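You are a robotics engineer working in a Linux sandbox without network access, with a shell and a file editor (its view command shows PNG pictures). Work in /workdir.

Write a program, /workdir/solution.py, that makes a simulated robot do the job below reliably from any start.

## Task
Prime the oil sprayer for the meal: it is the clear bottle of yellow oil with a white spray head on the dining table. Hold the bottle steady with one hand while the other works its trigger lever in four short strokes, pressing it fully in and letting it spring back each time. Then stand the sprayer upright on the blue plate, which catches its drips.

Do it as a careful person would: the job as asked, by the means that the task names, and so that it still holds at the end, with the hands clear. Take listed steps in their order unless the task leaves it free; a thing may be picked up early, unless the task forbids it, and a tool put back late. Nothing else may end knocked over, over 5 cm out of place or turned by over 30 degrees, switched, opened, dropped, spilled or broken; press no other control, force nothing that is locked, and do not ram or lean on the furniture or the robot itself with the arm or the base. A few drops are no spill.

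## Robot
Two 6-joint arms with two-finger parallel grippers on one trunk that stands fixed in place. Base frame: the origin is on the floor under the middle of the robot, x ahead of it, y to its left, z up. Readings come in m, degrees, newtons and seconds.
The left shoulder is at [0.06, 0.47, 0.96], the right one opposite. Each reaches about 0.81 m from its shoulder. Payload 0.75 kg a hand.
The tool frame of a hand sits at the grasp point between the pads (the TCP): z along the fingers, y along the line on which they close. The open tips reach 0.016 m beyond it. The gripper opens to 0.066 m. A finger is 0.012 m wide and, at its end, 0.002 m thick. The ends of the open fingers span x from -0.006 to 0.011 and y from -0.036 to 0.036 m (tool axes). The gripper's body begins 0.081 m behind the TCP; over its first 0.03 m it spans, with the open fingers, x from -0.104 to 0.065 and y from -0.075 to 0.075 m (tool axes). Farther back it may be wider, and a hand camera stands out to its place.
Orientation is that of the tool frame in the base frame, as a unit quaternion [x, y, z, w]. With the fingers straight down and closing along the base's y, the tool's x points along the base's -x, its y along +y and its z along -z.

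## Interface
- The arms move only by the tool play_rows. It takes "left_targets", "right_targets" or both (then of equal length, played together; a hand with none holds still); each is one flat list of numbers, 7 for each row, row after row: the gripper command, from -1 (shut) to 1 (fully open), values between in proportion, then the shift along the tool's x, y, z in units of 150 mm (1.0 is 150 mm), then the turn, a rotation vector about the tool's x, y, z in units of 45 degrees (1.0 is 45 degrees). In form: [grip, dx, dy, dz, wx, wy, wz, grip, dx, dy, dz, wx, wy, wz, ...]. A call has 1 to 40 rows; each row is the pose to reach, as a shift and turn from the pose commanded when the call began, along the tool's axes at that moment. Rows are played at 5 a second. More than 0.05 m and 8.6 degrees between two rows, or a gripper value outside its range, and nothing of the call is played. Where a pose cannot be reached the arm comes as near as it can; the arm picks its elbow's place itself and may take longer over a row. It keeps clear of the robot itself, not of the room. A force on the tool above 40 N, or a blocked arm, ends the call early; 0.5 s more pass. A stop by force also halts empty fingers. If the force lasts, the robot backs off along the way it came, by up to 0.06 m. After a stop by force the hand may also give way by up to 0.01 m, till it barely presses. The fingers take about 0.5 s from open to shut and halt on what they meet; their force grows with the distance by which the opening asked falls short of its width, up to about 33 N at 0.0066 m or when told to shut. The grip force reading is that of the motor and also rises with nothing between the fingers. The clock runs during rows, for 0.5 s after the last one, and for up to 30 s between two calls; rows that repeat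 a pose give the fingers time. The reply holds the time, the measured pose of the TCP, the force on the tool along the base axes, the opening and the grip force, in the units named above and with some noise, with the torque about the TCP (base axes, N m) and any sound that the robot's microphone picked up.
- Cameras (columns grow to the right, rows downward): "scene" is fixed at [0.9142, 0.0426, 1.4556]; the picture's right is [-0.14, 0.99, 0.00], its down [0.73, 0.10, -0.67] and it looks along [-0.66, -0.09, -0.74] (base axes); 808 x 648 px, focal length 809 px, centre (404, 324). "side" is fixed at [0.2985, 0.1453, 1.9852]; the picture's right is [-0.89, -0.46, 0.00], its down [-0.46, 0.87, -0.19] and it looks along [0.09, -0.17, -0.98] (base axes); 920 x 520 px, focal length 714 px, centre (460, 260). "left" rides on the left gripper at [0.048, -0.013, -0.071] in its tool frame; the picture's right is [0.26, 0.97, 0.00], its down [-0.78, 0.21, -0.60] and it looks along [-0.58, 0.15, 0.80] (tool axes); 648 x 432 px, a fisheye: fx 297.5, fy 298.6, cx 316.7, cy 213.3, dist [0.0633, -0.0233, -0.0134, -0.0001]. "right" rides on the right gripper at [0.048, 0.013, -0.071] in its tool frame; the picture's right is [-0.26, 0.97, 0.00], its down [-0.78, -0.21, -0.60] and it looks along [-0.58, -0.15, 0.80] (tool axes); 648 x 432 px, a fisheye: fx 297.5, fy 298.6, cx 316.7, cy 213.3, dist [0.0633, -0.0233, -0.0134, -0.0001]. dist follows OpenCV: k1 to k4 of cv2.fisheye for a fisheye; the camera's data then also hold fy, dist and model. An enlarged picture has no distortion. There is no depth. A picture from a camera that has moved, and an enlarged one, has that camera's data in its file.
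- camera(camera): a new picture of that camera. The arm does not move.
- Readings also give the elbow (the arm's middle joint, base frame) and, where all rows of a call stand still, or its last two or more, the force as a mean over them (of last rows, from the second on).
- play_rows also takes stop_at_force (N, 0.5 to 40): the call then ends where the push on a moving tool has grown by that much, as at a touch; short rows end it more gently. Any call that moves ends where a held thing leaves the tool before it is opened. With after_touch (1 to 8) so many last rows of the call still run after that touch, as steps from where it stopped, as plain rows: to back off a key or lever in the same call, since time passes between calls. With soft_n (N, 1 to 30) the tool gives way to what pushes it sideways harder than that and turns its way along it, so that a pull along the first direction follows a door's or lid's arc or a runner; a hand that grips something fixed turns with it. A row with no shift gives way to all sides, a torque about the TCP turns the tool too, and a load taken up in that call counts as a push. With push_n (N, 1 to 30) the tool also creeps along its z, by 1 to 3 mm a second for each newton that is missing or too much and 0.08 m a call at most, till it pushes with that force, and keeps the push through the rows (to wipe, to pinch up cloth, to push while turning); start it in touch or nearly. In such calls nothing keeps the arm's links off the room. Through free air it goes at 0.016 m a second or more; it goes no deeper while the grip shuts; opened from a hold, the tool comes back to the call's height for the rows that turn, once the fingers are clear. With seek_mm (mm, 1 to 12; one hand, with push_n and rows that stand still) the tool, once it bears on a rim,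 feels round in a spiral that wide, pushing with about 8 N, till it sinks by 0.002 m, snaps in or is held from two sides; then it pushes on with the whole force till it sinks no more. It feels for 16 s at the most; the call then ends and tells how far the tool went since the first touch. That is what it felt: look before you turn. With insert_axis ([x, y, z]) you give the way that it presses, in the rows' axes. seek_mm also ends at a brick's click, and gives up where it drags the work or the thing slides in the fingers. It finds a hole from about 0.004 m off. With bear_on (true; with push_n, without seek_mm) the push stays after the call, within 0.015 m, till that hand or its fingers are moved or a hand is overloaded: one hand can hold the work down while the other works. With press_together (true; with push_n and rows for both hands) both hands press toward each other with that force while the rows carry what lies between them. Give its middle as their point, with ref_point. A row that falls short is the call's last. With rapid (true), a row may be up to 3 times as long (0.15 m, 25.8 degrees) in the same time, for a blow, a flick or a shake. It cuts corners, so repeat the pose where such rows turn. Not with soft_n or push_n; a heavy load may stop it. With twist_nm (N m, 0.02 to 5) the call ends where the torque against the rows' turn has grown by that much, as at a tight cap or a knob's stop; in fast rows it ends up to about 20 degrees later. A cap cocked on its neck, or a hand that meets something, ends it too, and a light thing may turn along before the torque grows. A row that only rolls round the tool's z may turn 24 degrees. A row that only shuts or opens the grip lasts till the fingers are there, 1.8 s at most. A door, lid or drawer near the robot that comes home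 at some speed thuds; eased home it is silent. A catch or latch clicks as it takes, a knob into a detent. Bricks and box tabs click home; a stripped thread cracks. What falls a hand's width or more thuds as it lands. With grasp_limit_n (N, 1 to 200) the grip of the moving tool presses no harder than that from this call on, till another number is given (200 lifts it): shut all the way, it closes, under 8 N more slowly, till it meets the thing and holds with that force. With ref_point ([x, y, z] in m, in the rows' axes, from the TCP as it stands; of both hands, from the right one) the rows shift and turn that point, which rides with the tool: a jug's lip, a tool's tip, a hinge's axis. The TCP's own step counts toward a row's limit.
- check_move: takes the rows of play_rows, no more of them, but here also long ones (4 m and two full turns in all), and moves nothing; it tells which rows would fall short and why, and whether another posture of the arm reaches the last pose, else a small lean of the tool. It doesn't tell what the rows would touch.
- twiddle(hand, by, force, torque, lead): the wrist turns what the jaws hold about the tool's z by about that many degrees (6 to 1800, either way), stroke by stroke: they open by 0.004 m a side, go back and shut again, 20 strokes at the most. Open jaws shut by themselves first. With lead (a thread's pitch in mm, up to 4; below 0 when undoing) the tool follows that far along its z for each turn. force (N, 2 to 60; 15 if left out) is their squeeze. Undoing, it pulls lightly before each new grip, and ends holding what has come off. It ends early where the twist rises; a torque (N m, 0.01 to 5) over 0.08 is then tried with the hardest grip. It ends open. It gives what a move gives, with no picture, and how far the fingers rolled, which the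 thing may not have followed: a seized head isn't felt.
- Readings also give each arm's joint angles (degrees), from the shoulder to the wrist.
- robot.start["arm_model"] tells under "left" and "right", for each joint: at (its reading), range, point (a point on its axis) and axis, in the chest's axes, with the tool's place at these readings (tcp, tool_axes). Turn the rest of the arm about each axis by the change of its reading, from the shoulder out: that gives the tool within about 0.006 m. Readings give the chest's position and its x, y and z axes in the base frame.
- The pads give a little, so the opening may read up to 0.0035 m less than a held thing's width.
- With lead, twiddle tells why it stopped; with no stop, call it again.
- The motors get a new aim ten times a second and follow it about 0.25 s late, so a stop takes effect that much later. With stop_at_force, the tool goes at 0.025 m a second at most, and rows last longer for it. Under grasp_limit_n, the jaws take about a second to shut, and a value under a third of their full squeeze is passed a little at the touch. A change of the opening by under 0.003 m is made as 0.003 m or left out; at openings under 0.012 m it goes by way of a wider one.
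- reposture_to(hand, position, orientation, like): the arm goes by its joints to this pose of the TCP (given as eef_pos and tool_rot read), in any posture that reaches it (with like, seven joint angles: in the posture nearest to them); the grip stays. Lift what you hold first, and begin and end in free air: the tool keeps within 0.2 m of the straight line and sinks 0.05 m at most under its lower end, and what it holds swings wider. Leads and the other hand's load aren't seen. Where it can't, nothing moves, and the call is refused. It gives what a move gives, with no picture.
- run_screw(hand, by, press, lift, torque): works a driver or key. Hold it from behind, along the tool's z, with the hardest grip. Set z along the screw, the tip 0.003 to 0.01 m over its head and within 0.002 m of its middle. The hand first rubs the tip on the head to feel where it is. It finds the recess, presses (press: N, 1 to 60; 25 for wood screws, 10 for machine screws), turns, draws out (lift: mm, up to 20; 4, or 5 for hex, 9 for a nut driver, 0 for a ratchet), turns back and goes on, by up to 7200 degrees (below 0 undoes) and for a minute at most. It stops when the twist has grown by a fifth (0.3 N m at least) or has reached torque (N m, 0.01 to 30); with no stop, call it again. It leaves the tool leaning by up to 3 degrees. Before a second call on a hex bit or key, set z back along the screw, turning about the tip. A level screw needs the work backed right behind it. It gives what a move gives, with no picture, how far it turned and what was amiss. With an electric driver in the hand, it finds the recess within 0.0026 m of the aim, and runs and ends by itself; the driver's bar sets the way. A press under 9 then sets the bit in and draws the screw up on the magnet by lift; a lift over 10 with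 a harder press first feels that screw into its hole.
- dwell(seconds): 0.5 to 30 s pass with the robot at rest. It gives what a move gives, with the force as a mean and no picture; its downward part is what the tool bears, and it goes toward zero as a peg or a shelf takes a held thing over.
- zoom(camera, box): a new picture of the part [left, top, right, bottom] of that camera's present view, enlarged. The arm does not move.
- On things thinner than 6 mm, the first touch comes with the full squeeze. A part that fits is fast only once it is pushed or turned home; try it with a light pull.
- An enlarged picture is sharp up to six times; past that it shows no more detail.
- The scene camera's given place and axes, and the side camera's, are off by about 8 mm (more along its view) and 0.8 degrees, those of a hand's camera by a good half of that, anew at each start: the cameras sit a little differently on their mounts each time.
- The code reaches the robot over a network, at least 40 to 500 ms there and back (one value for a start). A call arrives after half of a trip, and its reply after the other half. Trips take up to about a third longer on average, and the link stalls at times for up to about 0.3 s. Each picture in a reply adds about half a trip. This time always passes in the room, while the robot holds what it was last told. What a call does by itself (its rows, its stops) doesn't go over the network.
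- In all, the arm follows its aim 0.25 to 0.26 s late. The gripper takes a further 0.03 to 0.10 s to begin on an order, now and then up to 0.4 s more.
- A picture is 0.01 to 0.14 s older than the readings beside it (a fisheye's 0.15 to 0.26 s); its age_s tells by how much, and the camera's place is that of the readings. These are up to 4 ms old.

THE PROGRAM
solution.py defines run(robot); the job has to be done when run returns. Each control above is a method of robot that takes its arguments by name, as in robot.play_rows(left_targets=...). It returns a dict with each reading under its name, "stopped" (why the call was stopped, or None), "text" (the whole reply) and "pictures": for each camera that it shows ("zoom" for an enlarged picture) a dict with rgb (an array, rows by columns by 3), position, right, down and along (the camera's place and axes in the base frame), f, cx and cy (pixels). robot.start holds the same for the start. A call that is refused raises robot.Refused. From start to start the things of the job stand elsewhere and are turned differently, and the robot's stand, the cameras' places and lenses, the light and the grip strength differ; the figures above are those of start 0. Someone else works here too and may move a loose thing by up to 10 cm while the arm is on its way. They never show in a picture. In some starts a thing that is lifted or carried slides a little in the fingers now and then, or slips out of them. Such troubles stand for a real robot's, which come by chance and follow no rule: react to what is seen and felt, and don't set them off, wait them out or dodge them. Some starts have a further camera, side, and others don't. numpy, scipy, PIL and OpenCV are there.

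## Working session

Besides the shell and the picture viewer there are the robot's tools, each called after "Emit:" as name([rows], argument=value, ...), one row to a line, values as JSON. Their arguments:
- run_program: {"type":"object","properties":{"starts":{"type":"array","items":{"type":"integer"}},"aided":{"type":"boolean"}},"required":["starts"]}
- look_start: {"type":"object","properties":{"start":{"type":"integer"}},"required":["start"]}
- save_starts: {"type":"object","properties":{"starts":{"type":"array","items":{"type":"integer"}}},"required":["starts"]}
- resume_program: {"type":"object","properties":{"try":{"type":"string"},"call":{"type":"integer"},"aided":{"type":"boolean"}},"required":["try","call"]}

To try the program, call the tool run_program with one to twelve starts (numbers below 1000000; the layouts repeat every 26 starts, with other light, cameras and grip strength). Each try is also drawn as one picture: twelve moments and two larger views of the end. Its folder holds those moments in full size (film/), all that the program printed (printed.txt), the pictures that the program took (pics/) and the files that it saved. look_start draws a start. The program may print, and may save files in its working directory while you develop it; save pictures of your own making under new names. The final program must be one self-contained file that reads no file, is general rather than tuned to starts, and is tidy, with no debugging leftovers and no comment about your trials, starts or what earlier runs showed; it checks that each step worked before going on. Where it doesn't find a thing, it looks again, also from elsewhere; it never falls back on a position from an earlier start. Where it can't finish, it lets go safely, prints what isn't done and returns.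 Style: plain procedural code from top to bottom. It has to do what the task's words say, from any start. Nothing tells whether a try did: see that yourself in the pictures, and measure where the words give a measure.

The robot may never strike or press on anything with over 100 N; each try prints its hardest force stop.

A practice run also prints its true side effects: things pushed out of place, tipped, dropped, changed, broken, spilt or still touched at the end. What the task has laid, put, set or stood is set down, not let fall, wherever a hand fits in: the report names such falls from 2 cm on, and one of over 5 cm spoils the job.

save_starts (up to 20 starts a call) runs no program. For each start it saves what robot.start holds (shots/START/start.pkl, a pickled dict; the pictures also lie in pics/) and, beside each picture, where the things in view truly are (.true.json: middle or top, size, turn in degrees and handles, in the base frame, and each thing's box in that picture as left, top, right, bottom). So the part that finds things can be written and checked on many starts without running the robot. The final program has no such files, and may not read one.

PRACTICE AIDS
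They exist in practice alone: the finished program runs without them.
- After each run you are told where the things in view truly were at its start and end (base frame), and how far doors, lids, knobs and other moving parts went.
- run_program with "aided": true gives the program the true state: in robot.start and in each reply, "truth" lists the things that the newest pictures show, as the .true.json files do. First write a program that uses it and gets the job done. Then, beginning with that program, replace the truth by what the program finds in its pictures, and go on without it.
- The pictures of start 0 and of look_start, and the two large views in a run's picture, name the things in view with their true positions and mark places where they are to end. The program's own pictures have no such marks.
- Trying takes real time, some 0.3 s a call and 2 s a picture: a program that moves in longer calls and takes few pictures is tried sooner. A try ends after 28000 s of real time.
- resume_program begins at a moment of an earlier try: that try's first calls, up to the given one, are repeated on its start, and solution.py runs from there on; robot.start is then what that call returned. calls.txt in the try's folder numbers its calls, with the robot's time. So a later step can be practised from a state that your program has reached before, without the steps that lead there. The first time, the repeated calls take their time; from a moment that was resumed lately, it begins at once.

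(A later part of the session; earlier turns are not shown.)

```bash
cd /workdir; cat tools/sk.py; python3 tools/sk.py runs/053_* 2>&1 | head -60; grep -h "trigger_angle" runs/053_start225/log.txt | cut -c1-200; grep -n "STOPPED" runs/053_*/log.txt | cut -c1-300
```

```text
# one line per run: true peak of each stroke (push), stops, troubles
import sys,re
for r in sys.argv[1:]:
    out=[]; peak=None; tilt=0
    for l in open(f'{r}/log.txt'):
        l=l.strip()
        m=re.match(r'trigger_angle (\S+) .*\] (?:nozzle \S+ )?\[true .* tilt (\S+) trig (\S+)\] \[(\d+)\] push (\S+)',l) or re.match(r'trigger_angle (\S+) .*()()\[(\d+)\] push (\S+)',l)
        if l.startswith('>stroke'): peak=[0,0,0]; out.append(peak)
        if m:
            t=float(m[3]) if m[3] not in('','None') else float(m[1])
            if peak is not None and t>=peak[0]: peak[:]=t,float(m[1]),float(m[5])
            if m[2] not in ('','None'): tilt=max(tilt,float(m[2]))
        if l.startswith('>prime'): out.append('|'); peak=None
        if l.startswith('STOPPED'): out.append('SLIP' if 'left the tool' in l else 'STOP')
        if l.startswith('PRINT Start'): out.append('<'+' '.join(l.split()[3:])[:34]+'>')
    print(r.split('/')[-1],f'tilt{tilt:.0f}',' '.join(o if isinstance(o,str) else f'{o[0]:.1f}@{o[2]:.0f}' for o in out))
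053_start209 tilt0 | 20.1@20 20.2@20 20.1@20 20.1@20
053_start214 tilt0 | 20.1@16 19.6@18 19.8@16 19.8@16
053_start218 tilt0 | 18.7@12 19.8@12 20.1@12 20.8@12
053_start224 tilt0 | 20.8@16 20.6@16 20.7@16 20.7@16
053_start225 tilt0 | 19.9@20 20.9@20 2.2@20 STOP 20.8@20 20.9@20
053_start229 tilt0 | 20.5@12 20.8@12 20.7@12 20.6@12
053_start231 tilt0 | 20.3@18 20.1@18 20.3@18 20.3@18
053_start235 tilt0 | 20.3@16 20.6@16 20.8@16 20.4@16
053_start240 tilt0 | 20.3@8 21.1@8 20.3@8 20.3@8
053_start250 tilt0 SLIP <a move of the right hand was stopp> <the bottle has slid in the fingers> | 19.9@16 20.0@16 20.0@16 20.2@16
053_start255 tilt0 | 20.2@16 20.3@16 20.3@16 20.4@16
053_start257 tilt0 | 19.8@16 19.7@16 19.5@16 19.9@16
  trigger_angle -1.042306782097334 grip point in tool [-2.   0.  -1.7] axis [-55.1  -0.3 -15.7] nozzle 89.0  [46] push 8.0 F [15.0, 4.0] o0.0571 
    trigger_angle 10.500118766621693 grip point in tool [-1.9  0.  -1.9] axis [-54.9  -0.4 -16.5] nozzle 89.9  [47] push 8.0 F [29.0, 6.0] o0.0571 
    trigger_angle 12.253980342983208 grip point in tool [-1.8  0.  -2. ] axis [-54.8  -0.4 -16.7] nozzle 90.0  [48] push 12.0 F [31.0, 6.0] o0.0571 
    trigger_angle 16.31229769144628 grip point in tool [-1.9 -0.  -2.1] axis [-54.8  -0.8 -16.7] nozzle 90.2  [49] push 16.0 F [12.0, 9.0] o0.0571 
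    trigger_angle 18.602616829295805 grip point in tool [-2.  -0.1 -2.3] axis [-54.8  -1.1 -16.8] nozzle 89.7  [50] push 18.0 F [18.0, 19.0] o0.0571 
    trigger_angle 19.923613476049127 grip point in tool [-2.2 -0.2 -2.4] axis [-54.8  -1.5 -16.8] nozzle 90.2  [51] push 20.0 F [33.0, 22.0] o0.0571 
  trigger_angle 1.265273399154451 grip point in tool [-2.4 -0.3 -2.4] axis [-54.7  -1.8 -17. ] nozzle 90.8  [52] push 20.0 F [2.0, 6.0] o0.0571 
    trigger_angle 20.949746165744955 grip point in tool [-2.4 -0.3 -2.5] axis [-54.7  -1.9 -16.9] nozzle 90.7  [53] push 20.0 F [16.0, 16.0] o0.0571 
  trigger_angle 1.3045552926168091 grip point in tool [-2.4 -0.3 -2.5] axis [-54.6  -1.9 -17.1] nozzle 91.0  [54] push 20.0 F [14.0, 6.0] o0.0571 
    trigger_angle 2.217392571414438 grip point in tool [-2.4 -0.3 -2.6] axis [-54.6  -1.9 -17.1] nozzle 91.2  [55] push 20.0 F [11.0, 6.0] o0.0571 
  trigger_angle 1.281740133831609 grip point in tool [-2.4 -0.3 -2.5] axis [-54.6  -1.9 -17.2] nozzle 91.1  [56] push 20.0 F [13.0, 8.0] o0.0571 
    trigger_angle 20.843898106714015 grip point in tool [-2.4 -0.3 -2.6] axis [-54.6  -2.  -17.4] nozzle 90.6  [57] push 20.0 F [14.0, 18.0] o0.0571 
  trigger_angle 1.3418126147442626 grip point in tool [-2.5 -0.3 -2.6] axis [-54.5  -2.  -17.6] nozzle 91.0  [58] push 20.0 F [1.0, 3.0] o0.0571 
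    trigger_angle 20.897476306796975 grip point in tool [-2.4 -0.3 -2.7] axis [-54.5  -2.  -17.5] nozzle 90.8  [59] push 20.0 F [14.0, 19.0] o0.0571 
  trigger_angle 1.322782834400413 grip point in tool [-2.5 -0.3 -2.6] axis [-54.5  -2.  -17.6] nozzle 91.1  [60] push 20.0 F [18.0, 8.0] o0.0571 
runs/053_start225/log.txt:183:    STOPPED play_rows stopped in row 4 (left hand): the force on the tool passed its limit at 40 N (the readings are from after the stop); the commanded pose is now the measured one | t: 217.2
runs/053_start250/log.txt:39:  STOPPED play_rows stopped in row 6 (right hand): the held thing left the tool; the commanded pose is now the measured one | t: 48.6
```

```bash
cd /workdir; for n in 040 041 042 043 044 045 046 047 048 049 050 051 052 053; do ls -d runs/${n}_* >/dev/null 2>&1 && python3 tools/sk.py runs/${n}_* 2>/dev/null ; done > /tmp/all.txt; wc -l /tmp/all.txt; grep STOP /tmp/all.txt; grep -h SOUND runs/05*/log.txt | sort | uniq -c | sort -rn | head
```

```text
125 /tmp/all.txt
040_start56 tilt2 | 20.0@18 20.0@18 20.0@18 2.5@18 STOP 20.0@18
040_start58 tilt3 | 20.0@16 20.0@14 20.0@14 20.0@14 STOP <a move of the left hand was stoppe>
041_start43 tilt11 | 18.8@17 STOP 20.0@21 STOP 20.0@23 <the trigger does not go fully in> STOP STOP <the bottle has slid in the fingers> | 20.0@18 20.0@26 0.3@18 STOP 20.0@18
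041_start69 tilt7 | 20.0@12 20.0@10 20.0@10 20.0@10 STOP STOP STOP
042_start56 tilt4 | 20.0@21 20.0@21 2.1@21 STOP 20.0@21 20.0@21
044_start18 tilt0 STOP
045_start18 tilt0 STOP SLIP
045_start20 tilt0 SLIP STOP SLIP SLIP
047_start18 tilt0 STOP STOP
048_start39 tilt0 SLIP STOP
048_start44 tilt0 SLIP SLIP STOP
049_start18 tilt0 STOP SLIP
053_start225 tilt0 | 19.9@20 20.9@20 2.2@20 STOP 20.8@20 20.9@20
```

```bash
cd /workdir; sed -n 170,190p runs/053_start225/log.txt | cut -c1-260; grep -n "" runs/053_start225/calls.txt | sed -n 125,150p | cut -c1-260; ls runs/053_start225 | head -20
```

```text
    trigger_angle 12.253980342983208 grip point in tool [-1.8  0.  -2. ] axis [-54.8  -0.4 -16.7] nozzle 90.0  [48] push 12.0 F [31.0, 6.0] o0.0571 
    trigger_angle 16.31229769144628 grip point in tool [-1.9 -0.  -2.1] axis [-54.8  -0.8 -16.7] nozzle 90.2  [49] push 16.0 F [12.0, 9.0] o0.0571 
    trigger_angle 18.602616829295805 grip point in tool [-2.  -0.1 -2.3] axis [-54.8  -1.1 -16.8] nozzle 89.7  [50] push 18.0 F [18.0, 19.0] o0.0571 
    trigger_angle 19.923613476049127 grip point in tool [-2.2 -0.2 -2.4] axis [-54.8  -1.5 -16.8] nozzle 90.2  [51] push 20.0 F [33.0, 22.0] o0.0571 
  trigger_angle 1.265273399154451 grip point in tool [-2.4 -0.3 -2.4] axis [-54.7  -1.8 -17. ] nozzle 90.8  [52] push 20.0 F [2.0, 6.0] o0.0571 
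  drive l [ 0.439 -0.109  0.974] F[ 2 -2  1] o0.0 err [-1.2 -0.2  3. ] [-0.2 -0.2 -0.6] t205.7 
  drive l [ 0.44  -0.109  0.971] F[-5  5  1] o0.0 err [-0.5  0.  -0.5] [ 0.1 -0.  -0.1] t207.6 
  travel l [ 0.44  -0.109  0.97 ] F[-8  8  0] o0.0 err [-0.  -0.  -0.1] q[42.7, 54.8, 0.0, 50.6, -91.7, -57.3, 68.7] t208.5
  >stroke #121 left 1.0
    trigger_angle 20.949746165744955 grip point in tool [-2.4 -0.3 -2.5] axis [-54.7  -1.9 -16.9] nozzle 90.7  [53] push 20.0 F [16.0, 16.0] o0.0571 
  trigger_angle 1.3045552926168091 grip point in tool [-2.4 -0.3 -2.5] axis [-54.6  -1.9 -17.1] nozzle 91.0  [54] push 20.0 F [14.0, 6.0] o0.0571 
  travel l [ 0.443 -0.108  0.97 ] F[-1  1  0] o0.0 err [-0.1  0.  -0.9] q[42.6, 54.8, 0.0, 50.7, -91.7, -56.6, 68.1] t215.6
  >stroke #126 left 1.0
    STOPPED play_rows stopped in row 4 (left hand): the force on the tool passed its limit at 40 N (the readings are from after the stop); the commanded pose is now the measured one | t: 217.2
left_eef_pos: [0.4736, -0.1139, 0.9693]
left_tool_rot: [0.593, 0.488, -0.414, 0.489]
left_force: [5.7, -9.1, -0.1]
left_wrist_torque: [-0.01, 0.06, 0.37]
left_opening: 0.0
left_gripper_force: 0.0
left_joint angles: [42.9, 54.8, 0.0, 50.5, -89.9, -46.9, 68.3]
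125:125 213.4 s camera
126:126 215.6 s reposture_to
127:127 217.2 s play_rows
128:128 217.4 s camera
129:129 220.1 s play_rows
130:130 220.3 s camera
131:131 223.4 s play_rows
132:132 225.2 s play_rows
133:133 227.1 s play_rows
134:134 228.0 s reposture_to
135:135 229.5 s play_rows
136:136 229.7 s camera
137:137 232.3 s play_rows
138:138 232.5 s camera
139:139 235.6 s play_rows
140:140 237.4 s play_rows
141:141 238.3 s reposture_to
142:142 239.8 s play_rows
143:143 239.9 s camera
144:144 242.6 s play_rows
145:145 242.7 s camera
146:146 245.8 s play_rows
147:147 249.3 s play_rows
148:148 250.5 s reposture_to
149:149 252.4 s play_rows
150:150 255.3 s play_rows
calls.txt
d000.png
d001.png
d002.png
d003.png
d004.png
d005.png
d006.png
d007.png
d008.png
d009.png
d010.png
d011.png
d012.png
d013.png
d014.png
d015.png
d016.png
d017.png
d018.png
```

```bash
cd /workdir; ls dev; cat dev/slide.py; cat /tmp/f.sh
```

```text
collect.py
log.py
near.py
slide.py
x1.py
x2.py
x3.py
x4.py
x5.py
x6.py
x7.py
x8.py
x9.py

# ======== dev: forced slides
def run(robot):
    TRUTH.update({t['name']:t for t in robot.start.get('truth',[])})
    job = begin(robot)
    try:
        for skew, rise in ((135,0.032),(122,0.036),(142,0.04),(128,0.03),(115,0.033)):
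            job.scene = survey(job)
            best=min(((c+abs(abs(wrap(job.scene.nozzle-d))-skew)/2,h,d) for h in SIDE for d,c in zip(DIRECTIONS,grasp_costs(job.scene,h,job.scene.foot))))
            log('TEST',skew,rise,best,wrap(job.scene.nozzle-best[2]))
            hand=best[1]
            try:
                grasp(job,hand,best[2])
                call(job,'play_rows',**{hand+'_targets':[-1,0,0,0,0,0,0]*5},grasp_limit_n=1+rise*0)
                tcp,tool=pose_of(job,hand)
                drive(job,hand,(tcp+rise*UP,tool),0.04)
                call(job,'play_rows',**{hand+'_targets':[-1,0,0,0,0,0,0]*5},grasp_limit_n=200)
                measure_hold(job)
            except Trouble as e: log('TROUBLE',e)
            let_go(job)
            log('AFTER',tr())
    except Exception as e: log(traceback.format_exc()); _print('EXC',repr(e)[:200])
    pickle.dump(DATA,open('data.pkl','wb'))
grep -v "^left_\|^right_" runs/$1/log.txt | awk '/^TEST/{print; p=0} /^<grasp/{p=1} /^>survey/{p=0} p' | grep -v "^ *fit\|^>straighten\|^ *travel" | sed 's/ err \[[^]]*\] \[[^]]*\]//; s/grip point in tool//; s/ trig -0.0//' | cut -c1-150
```

Emit:
run_program(starts=[260,262,263,264,265,267,268,269,271,272,273,274], aided=true)

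```text
start 260: the program ran to its end; ended at 274 s after 151 calls; force stops 0; side effects: none; picture: runs/054_start260/film.png
truly, at the start (base frame, m): oil sprayer middle [0.487, -0.123, 0.87], turned -35.0 degrees; oil sprayer trigger middle [0.456, -0.101, 0.943], turned to -0.0 degrees (shut 0.0, open 20.0); side plate middle [0.51, 0.07, 0.761], turned 90.0 degrees
truly, at the end (base frame, m): oil sprayer middle [0.511, 0.071, 0.875], turned -29.0 degrees; oil sprayer trigger middle [0.478, 0.089, 0.948], turned to -0.0 degrees (shut 0.0, open 20.0); side plate middle [0.51, 0.07, 0.761], turned 90.0 degrees
truly, parts that move: oil sprayer trigger turns from 0 (shut) to 20 (open) degrees: -0 at the start, -0 to 20 on the way, -0 at the end
Starting again: the bottle has slid in the fingers
The sprayer is primed and stands on the blue plate.

start 262: the program ran to its end; ended at 185 s after 116 calls; force stops 0; side effects: none; picture: runs/054_start262/film.png
truly, at the start (base frame, m): oil sprayer middle [0.59, -0.208, 0.87], turned 71.0 degrees; oil sprayer trigger middle [0.578, -0.243, 0.943], turned to -0.0 degrees (shut 0.0, open 20.0); side plate middle [0.509, 0.045, 0.761], turned -89.0 degrees; mug middle [0.624, -0.367, 0.798], turned -110.0 degrees
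truly, at the end (base frame, m): oil sprayer middle [0.519, 0.053, 0.875], turned 176.0 degrees; oil sprayer trigger middle [0.556, 0.05, 0.948], turned to -0.0 degrees (shut 0.0, open 20.0); side plate middle [0.509, 0.045, 0.761], turned -89.0 degrees
truly, parts that move: oil sprayer trigger turns from 0 (shut) to 20 (open) degrees: -0 at the start, -0 to 20 on the way, -0 at the end
The sprayer is primed and stands on the blue plate.

start 263: the program ran to its end; ended at 204 s after 113 calls; force stops 0; side effects: none; picture: runs/054_start263/film.png
truly, at the start (base frame, m): oil sprayer middle [0.635, -0.182, 0.87], turned -91.0 degrees; oil sprayer trigger middle [0.636, -0.145, 0.943], turned to -0.0 degrees (shut 0.0, open 20.0); side plate middle [0.494, 0.074, 0.761], turned -5.0 degrees; mug middle [0.624, -0.317, 0.798], turned -110.0 degrees
truly, at the end (base frame, m): oil sprayer middle [0.486, 0.078, 0.875], turned -4.0 degrees; oil sprayer trigger middle [0.449, 0.081, 0.948], turned to -0.0 degrees (shut 0.0, open 20.0); side plate middle [0.494, 0.074, 0.761], turned -5.0 degrees
truly, parts that move: oil sprayer trigger turns from 0 (shut) to 20 (open) degrees: -0 at the start, -0 to 20 on the way, -0 at the end
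The sprayer is primed and stands on the blue plate.

start 264: the program ran to its end; ended at 185 s after 114 calls; force stops 0; side effects: none; picture: runs/054_start264/film.png
truly, at the start (base frame, m): oil sprayer middle [0.536, -0.122, 0.87], turned -62.0 degrees; oil sprayer trigger middle [0.519, -0.089, 0.943], turned to -0.0 degrees (shut 0.0, open 20.0); side plate middle [0.51, 0.07, 0.761], turned 90.0 degrees
truly, at the end (base frame, m): oil sprayer middle [0.513, 0.07, 0.875], turned -5.0 degrees; oil sprayer trigger middle [0.475, 0.073, 0.948], turned to -0.0 degrees (shut 0.0, open 20.0); side plate middle [0.51, 0.07, 0.761], turned 90.0 degrees
truly, parts that move: oil sprayer trigger turns from 0 (shut) to 20 (open) degrees: -0 at the start, -0 to 20 on the way, -0 at the end
The sprayer is primed and stands on the blue plate.

start 265: the program ran to its end; ended at 296 s after 180 calls; force stops 0; side effects: none; picture: runs/054_start265/film.png
truly, at the start (base frame, m): oil sprayer middle [0.627, -0.172, 0.87], turned 152.0 degrees; oil sprayer trigger middle [0.66, -0.19, 0.943], turned to -0.0 degrees (shut 0.0, open 20.0); side plate middle [0.51, 0.12, 0.761], turned 90.0 degrees
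truly, at the end (base frame, m): oil sprayer middle [0.505, 0.121, 0.875], turned -26.0 degrees; oil sprayer trigger middle [0.471, 0.137, 0.948], turned to -0.0 degrees (shut 0.0, open 20.0); side plate middle [0.51, 0.12, 0.761], turned 90.0 degrees
truly, parts that move: oil sprayer trigger turns from 0 (shut) to 20 (open) degrees: -0 at the start, -0 to 20 on the way, -0 at the end
The sprayer is primed and stands on the blue plate.

start 267: the program ran to its end; ended at 999 s after 617 calls; force stops 2, the hardest at 40 N; side effects: none; picture: runs/054_start267/film.png
truly, at the start (base frame, m): oil sprayer middle [0.559, -0.131, 0.87], turned 138.0 degrees; oil sprayer trigger middle [0.587, -0.156, 0.943], turned to -0.0 degrees (shut 0.0, open 20.0); side plate middle [0.51, 0.07, 0.761], turned 90.0 degrees
truly, at the end (base frame, m): oil sprayer middle [0.496, 0.076, 0.875], turned -23.0 degrees; oil sprayer trigger middle [0.462, 0.09, 0.948], turned to -0.0 degrees (shut 0.0, open 20.0); side plate middle [0.508, 0.071, 0.761], turned 91.0 degrees
truly, parts that move: oil sprayer trigger turns from 0 (shut) to 20 (open) degrees: -0 at the start, -0 to 20 on the way, -0 at the end
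Starting again: the bottle has slid in the fingers
Starting again: the bottle has slid in the fingers
Starting again: the bottle has slid in the fingers
Starting again: the bottle has slid in the fingers
The sprayer is primed and stands on the blue plate.

start 268: the program ran to its end; ended at 407 s after 219 calls; force stops 0; side effects: none; picture: runs/054_start268/film.png
truly, at the start (base frame, m): oil sprayer middle [0.604, -0.129, 0.87], turned -47.0 degrees; oil sprayer trigger middle [0.579, -0.102, 0.943], turned to -0.0 degrees (shut 0.0, open 20.0); side plate middle [0.51, 0.12, 0.761], turned 90.0 degrees; mug middle [0.624, -0.317, 0.798], turned -110.0 degrees
truly, at the end (base frame, m): oil sprayer middle [0.518, 0.116, 0.875], turned -1.0 degrees; oil sprayer trigger middle [0.481, 0.116, 0.948], turned to -0.0 degrees (shut 0.0, open 20.0); side plate middle [0.51, 0.12, 0.761], turned 90.0 degrees
truly, parts that move: oil sprayer trigger turns from 0 (shut) to 20 (open) degrees: -0 at the start, -0 to 20 on the way, -0 at the end
The sprayer is primed and stands on the blue plate.

start 269: the program ran to its end; ended at 330 s after 183 calls; force stops 0; side effects: none; picture: runs/054_start269/film.png
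truly, at the start (base frame, m): oil sprayer middle [0.462, -0.06, 0.87], turned 112.0 degrees; oil sprayer trigger middle [0.475, -0.094, 0.943], turned to -0.0 degrees (shut 0.0, open 20.0); side plate middle [0.47, 0.115, 0.761], turned 3.0 degrees; mug middle [0.624, -0.267, 0.798], turned -110.0 degrees
truly, at the end (base frame, m): oil sprayer middle [0.469, 0.106, 0.875], turned 11.0 degrees; oil sprayer trigger middle [0.432, 0.098, 0.948], turned to -0.0 degrees (shut 0.0, open 20.0); side plate middle [0.47, 0.115, 0.761], turned 3.0 degrees; mug middle [0.624, -0.267, 0.798], turned -110.0 degrees
truly, parts that move: oil sprayer trigger turns from 0 (shut) to 20 (open) degrees: -0 at the start, -0 to 20 on the way, -0 at the end
The sprayer is primed and stands on the blue plate.

start 271: the program ran to its end; ended at 246 s after 163 calls; force stops 0; side effects: none; picture: runs/054_start271/film.png
truly, at the start (base frame, m): oil sprayer middle [0.536, -0.176, 0.87], turned -169.0 degrees; oil sprayer trigger middle [0.573, -0.169, 0.943], turned to -0.0 degrees (shut 0.0, open 20.0); side plate middle [0.478, 0.054, 0.761], turned -90.0 degrees; mug middle [0.624, -0.367, 0.798], turned -110.0 degrees
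truly, at the end (base frame, m): oil sprayer middle [0.485, 0.053, 0.875], turned 171.0 degrees; oil sprayer trigger middle [0.522, 0.047, 0.948], turned to -0.0 degrees (shut 0.0, open 20.0); side plate middle [0.478, 0.054, 0.761], turned -90.0 degrees
truly, parts that move: oil sprayer trigger turns from 0 (shut) to 20 (open) degrees: -0 at the start, -0 to 20 on the way, -0 at the end
Starting again: the bottle has slid in the fingers
The sprayer is primed and stands on the blue plate.

start 272: the program ran to its end; ended at 299 s after 190 calls; force stops 1, the hardest at 40 N; side effects: none; picture: runs/054_start272/film.png
truly, at the start (base frame, m): oil sprayer middle [0.594, -0.167, 0.87], turned -135.0 degrees; oil sprayer trigger middle [0.62, -0.14, 0.943], turned to -0.0 degrees (shut 0.0, open 20.0); side plate middle [0.51, 0.07, 0.761], turned 90.0 degrees; mug middle [0.624, -0.367, 0.798], turned -110.0 degrees
truly, at the end (base frame, m): oil sprayer middle [0.505, 0.057, 0.875], turned -37.0 degrees; oil sprayer trigger middle [0.475, 0.08, 0.948], turned to -0.0 degrees (shut 0.0, open 20.0); side plate middle [0.51, 0.07, 0.761], turned 90.0 degrees
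truly, parts that move: oil sprayer trigger turns from 0 (shut) to 20 (open) degrees: -0 at the start, -0 to 20 on the way, -0 at the end
The sprayer is primed and stands on the blue plate.

start 273: the program ran to its end; ended at 224 s after 126 calls; force stops 0; side effects: none; picture: runs/054_start273/film.png
truly, at the start (base frame, m): oil sprayer middle [0.514, -0.03, 0.87], turned 62.0 degrees; oil sprayer trigger middle [0.497, -0.064, 0.943], turned to -0.0 degrees (shut 0.0, open 20.0); side plate middle [0.49, 0.236, 0.761], turned -7.0 degrees
truly, at the end (base frame, m): oil sprayer middle [0.49, 0.221, 0.875], turned 6.0 degrees; oil sprayer trigger middle [0.453, 0.217, 0.948], turned to -0.0 degrees (shut 0.0, open 20.0); side plate middle [0.49, 0.236, 0.761], turned -7.0 degrees
truly, parts that move: oil sprayer trigger turns from 0 (shut) to 20 (open) degrees: -0 at the start, -0 to 20 on the way, -0 at the end
The sprayer is primed and stands on the blue plate.

start 274: the program ran to its end; ended at 338 s after 189 calls; force stops 0; side effects: none; picture: runs/054_start274/film.png
truly, at the start (base frame, m): oil sprayer middle [0.607, -0.189, 0.87], turned 118.0 degrees; oil sprayer trigger middle [0.625, -0.221, 0.943], turned to -0.0 degrees (shut 0.0, open 20.0); side plate middle [0.478, 0.019, 0.761], turned 88.0 degrees; mug middle [0.624, -0.367, 0.798], turned -110.0 degrees
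truly, at the end (base frame, m): oil sprayer middle [0.488, 0.027, 0.875], turned -180.0 degrees; oil sprayer trigger middle [0.526, 0.028, 0.948], turned to -0.0 degrees (shut 0.0, open 20.0); side plate middle [0.478, 0.019, 0.761], turned 88.0 degrees
truly, parts that move: oil sprayer trigger turns from 0 (shut) to 20 (open) degrees: -0 at the start, -0 to 20 on the way, -0 at the end
Starting again: a move of the right hand was stopped: stopped in row 6 (right hand): the held thing left the tool; the commanded pose is now the measured one
Starting again: a move of the right hand was stopped: stopped in row 6 (right hand): the held thing left the tool; the commanded pose is now the measured one
The sprayer is primed and stands on the blue plate.
```

```bash
cd /workdir; python3 tools/sk.py runs/054_*; grep -n "STOPPED" runs/054_*/log.txt | cut -c1-200; grep -v "^left_\|^right_" runs/054_start267/log.txt | grep "plan_grasp\|^>\|^<\|PRINT\|STOPPED\|>stroke" | cut -c1-220 | head -120
```

```text
054_start260 tilt4 <the bottle has slid in the fingers> | 20.0@16 20.0@16 20.0@16 20.0@16
054_start262 tilt8 | 20.0@12 20.0@12 20.0@12 20.0@12
054_start263 tilt6 | 20.0@12 20.0@12 20.0@12 20.0@12
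054_start264 tilt3 | 19.9@18 20.0@18 20.0@18 20.0@18
054_start265 tilt5 | 20.0@12 20.0@12 20.0@12 20.0@12
054_start267 tilt13 | 20.0@16 20.0@12 20.0@12 <the bottle has slid in the fingers> STOP <the bottle has slid in the fingers> STOP <the bottle has slid in the fingers> <the bottle has slid in the fingers> | 20.0@16
054_start268 tilt6 | 19.9@8 20.0@8 20.0@8 20.0@8
054_start269 tilt3 | 20.0@16 20.0@12 20.0@12 20.0@12
054_start271 tilt10 <the bottle has slid in the fingers> | 20.0@20 20.0@18 20.0@18 20.0@18
054_start272 tilt7 | 20.0@22 20.0@22 20.0@22 2.0@22 STOP 20.0@22
054_start273 tilt8 | 20.0@18 20.0@18 20.0@18 20.0@18
054_start274 tilt2 SLIP <a move of the right hand was stopp> SLIP <a move of the right hand was stopp> | 20.0@12 20.0@12 20.0@12 20.0@12
runs/054_start267/log.txt:130:  STOPPED play_rows stopped in row 1 (right hand): the force on the tool passed its limit at 40 N (the readings are from after the stop); the commanded pose is now the me
runs/054_start267/log.txt:373:    STOPPED play_rows stopped in row 4 (left hand): the force on the tool passed its limit at 40 N (the readings are from after the stop); the commanded pose is now the m
runs/054_start272/log.txt:187:    STOPPED play_rows stopped in row 4 (left hand): the force on the tool passed its limit at 40 N (the readings are from after the stop); the commanded pose is now the m
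runs/054_start274/log.txt:36:  STOPPED play_rows stopped in row 6 (right hand): the held thing left the tool; the commanded pose is now the measured one | t: 43.3
runs/054_start274/log.txt:115:  STOPPED play_rows stopped in row 6 (right hand): the held thing left the tool; the commanded pose is now the measured one | t: 117.3
>survey #0
<survey foot [ 0.545 -0.125  0.75 ] nz -44 plate [0.491 0.072 0.75 ] obst 83 [true (0.556,-0.128,0.750) nz -42 tilt 0 trig -0.0]
plan_grasp namespace(hand='right', grasp=(45), foot=array([0.47834915, 0.05589828, 0.75      ]), direction=(97.5), final=True, cost=(3.3682542102114406))
>grasp #9 right 45
<grasp grip point in tool [-0.7 -0.  -0.3] axis [-55.4   0.2 -14.5] nozzle -89.0 shift [ 0.019 -0.011 -0.009] [true (0.555,-0.127,0.750) nz -42 tilt 0 trig -0.0]
>draw_in #24
>carry #24 [0.478 0.056 0.75 ] 97.5
>check_place #34
<check_place 0.011 believed [-23. -22.] [true (0.479,0.048,0.780) nz 12 tilt 2 trig -0.0] plate [0.51, 0.07, 0.761]
>prime #36
  >stroke #46 left -1.0
  >stroke #58 left -1.0
  >stroke #64 left -1.0
PRINT Starting again: the bottle has slid in the fingers
>withdraw #68 left
>straighten #72
  STOPPED play_rows stopped in row 1 (right hand): the force on the tool passed its limit at 40 N (the readings are from after the stop); the commanded pose is now the measured one | t: 145.3
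>set_down #83
>release #85
>rise #101 right
<rise [true (0.480,0.054,0.753) nz 8 tilt 9 trig -0.0]
>survey #102
<survey foot [0.473 0.086 0.755] nz 4 plate [0.517 0.112 0.75 ] obst 493 [true (0.480,0.054,0.753) nz 8 tilt 9 trig -0.0]
plan_grasp namespace(hand='left', grasp=(-85), foot=array([ 0.4666, -0.0625,  0.75  ]), direction=(-97.5), final=True, cost=(3.5784889469991756))
>grasp #121 left -85
<grasp grip point in tool [-1.7  0.2  0.9] axis [-55.8   0.1 -13. ] nozzle 92.8 shift [-0.03  -0.042 -0.008] [true (0.479,0.055,0.753) nz 8 tilt 9 trig -0.0]
>draw_in #137
>carry #137 [ 0.467 -0.063  0.75 ] -97.5
PRINT Starting again: the bottle has slid in the fingers
>straighten #147
>set_down #150
>release #157
    STOPPED play_rows stopped in row 4 (left hand): the force on the tool passed its limit at 40 N (the readings are from after the stop); the commanded pose is now the measured one | t: 357.4
>rise #325 left
<rise [true (0.635,-0.024,0.749) nz -29 tilt 4 trig -0.0]
>survey #326
<survey foot [ 0.616 -0.017  0.75 ] nz -24 plate [0.495 0.073 0.75 ] obst 245 [true (0.635,-0.024,0.749) nz -29 tilt 4 trig -0.0]
plan_grasp namespace(hand='right', grasp=(45), foot=array([ 0.5695, -0.0775,  0.75  ]), direction=(45), final=False, cost=(20.328067716859305))
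>grasp #335 right 45
<grasp grip point in tool [-3.8 -0.3 -0.8] axis [-55.3  -0.2 -15.2] nozzle -77.1 shift [ 0.022 -0.014 -0.006] [true (0.635,-0.024,0.749) nz -29 tilt 4 trig -0.0]
>draw_in #348
>carry #350 [ 0.57  -0.078  0.75 ] 45
>check_place #356
<check_place 0.004 believed [  74. -159.] [true (0.583,-0.089,0.780) nz 11 tilt 5 trig -0.0] plate [0.508, 0.071, 0.761]
>straighten #358
>set_down #359
>release #364
>rise #378 right
<rise [true (0.579,-0.090,0.750) nz 7 tilt 0 trig -0.0]
>survey #379
<survey foot [ 0.567 -0.089  0.75 ] nz 4 plate [0.49  0.072 0.75 ] obst 303 [true (0.579,-0.090,0.750) nz 7 tilt 0 trig -0.0]
plan_grasp namespace(hand='right', grasp=(0), foot=array([ 0.5398, -0.1278,  0.75  ]), direction=(70), final=False, cost=(5.321237518285324))
>grasp #388 right 0
<grasp grip point in tool [-1.7 -0.3 -0.3] axis [-55.6  -0.6 -14. ] nozzle 3.9 shift [ 0.016  0.002 -0.008] [true (0.579,-0.090,0.750) nz 7 tilt 0 trig -0.0]
>draw_in #401
>carry #401 [ 0.54  -0.128  0.75 ] 70
PRINT Starting again: the bottle has slid in the fingers
>straighten #403
>set_down #404
>release #406
>rise #418 right
<rise [true (0.577,-0.088,0.750) nz 6 tilt 0 trig -0.0]
>survey #419
<survey foot [ 0.566 -0.086  0.75 ] nz 4 plate [0.49  0.072 0.75 ] obst 297 [true (0.577,-0.088,0.750) nz 6 tilt 0 trig -0.0]
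plan_grasp namespace(hand='right', grasp=(15), foot=array([ 0.5148, -0.1778,  0.75  ]), direction=(80), final=False, cost=(5.362785149743719))
>grasp #428 right 15
<grasp grip point in tool [-4.7 -0.6  0.1] axis [-55.3  -0.7 -14.9] nozzle -11.7 shift [ 0.015 -0.001 -0.009] [true (0.577,-0.088,0.750) nz 6 tilt 1 trig -0.0]
>draw_in #441
>carry #441 [ 0.515 -0.178  0.75 ] 80
>check_place #450
<check_place 0.009 believed [  20. -243.] [true (0.519,-0.175,0.787) nz 74 tilt 2 trig -0.0] plate [0.508, 0.071, 0.761]
>straighten #454
>set_down #455
>release #461
>rise #473 right
<rise [true (0.521,-0.172,0.750) nz 74 tilt 0 trig -0.0]
>survey #474
<survey foot [ 0.51  -0.169  0.75 ] nz 72 plate [0.494 0.074 0.75 ] obst 105 [true (0.521,-0.172,0.750) nz 74 tilt 0 trig -0.0]
plan_grasp namespace(hand='right', grasp=(-20), foot=array([ 0.469     , -0.10133333,  0.75      ]), direction=(77.5), final=True, cost=(2.4333328653828596))
>grasp #483 right -20
<grasp grip point in tool [-0.3 -0.6 -5. ] axis [-55.8   0.5 -13. ] nozzle 95.8 shift [ 0.016  0.002 -0.008] [true (0.521,-0.172,0.750) nz 74 tilt 0 trig -0.0]
>draw_in #495
>carry #495 [ 0.469 -0.101  0.75 ] 77.5
PRINT Starting again: the bottle has slid in the fingers
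>straighten #497
>set_down #498
>release #500
>rise #512 right
<rise [true (0.519,-0.170,0.750) nz 70 tilt 0 trig -0.0]
>survey #513
<survey foot [ 0.507 -0.167  0.75 ] nz 72 plate [0.494 0.074 0.75 ] obst 103 [true (0.519,-0.170,0.750) nz 70 tilt 0 trig -0.0]
plan_grasp namespace(hand='right', grasp=(-20), foot=array([ 0.46925, -0.10075,  0.75   ]), direction=(77.5), final=True, cost=(3.114765764541143))
>grasp #522 right -20
<grasp grip point in tool [-3.4 -0.4 -0.8] axis [-55.4  -0.9 -14.6] nozzle 92.0 shift [ 0.015  0.002 -0.008] [true (0.518,-0.170,0.750) nz 70 tilt 0 trig -0.0]
>draw_in #534
>carry #534 [ 0.469 -0.101  0.75 ] 77.5
>check_place #544
<check_place 0.008 believed [ -28. -175.] [true (0.472,-0.102,0.783) nz 169 tilt 2 trig -0.0] plate [0.508, 0.071, 0.761]
>prime #548
  >stroke #561 left 1.0
>carry #573 [0.494 0.074 0.75 ] 70
>check_place #581
<check_place 0.004 believed [-3. -3.] [true (0.501,0.071,0.781) nz 158 tilt 2 trig -0.0] plate [0.508, 0.071, 0.761]
>straighten #584
>set_down #585
>release #590
>rise #604 right
<rise [true (0.500,0.074,0.755) nz 157 tilt 0 trig -0.0]
>survey #605
<survey foot [0.484 0.07  0.755] nz 156 plate [0.495 0.07  0.75 ] obst 185 [true (0.500,0.074,0.755) nz 157 tilt 0 trig -0.0]
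PRINT The sprayer is primed and stands on the blue plate.
```

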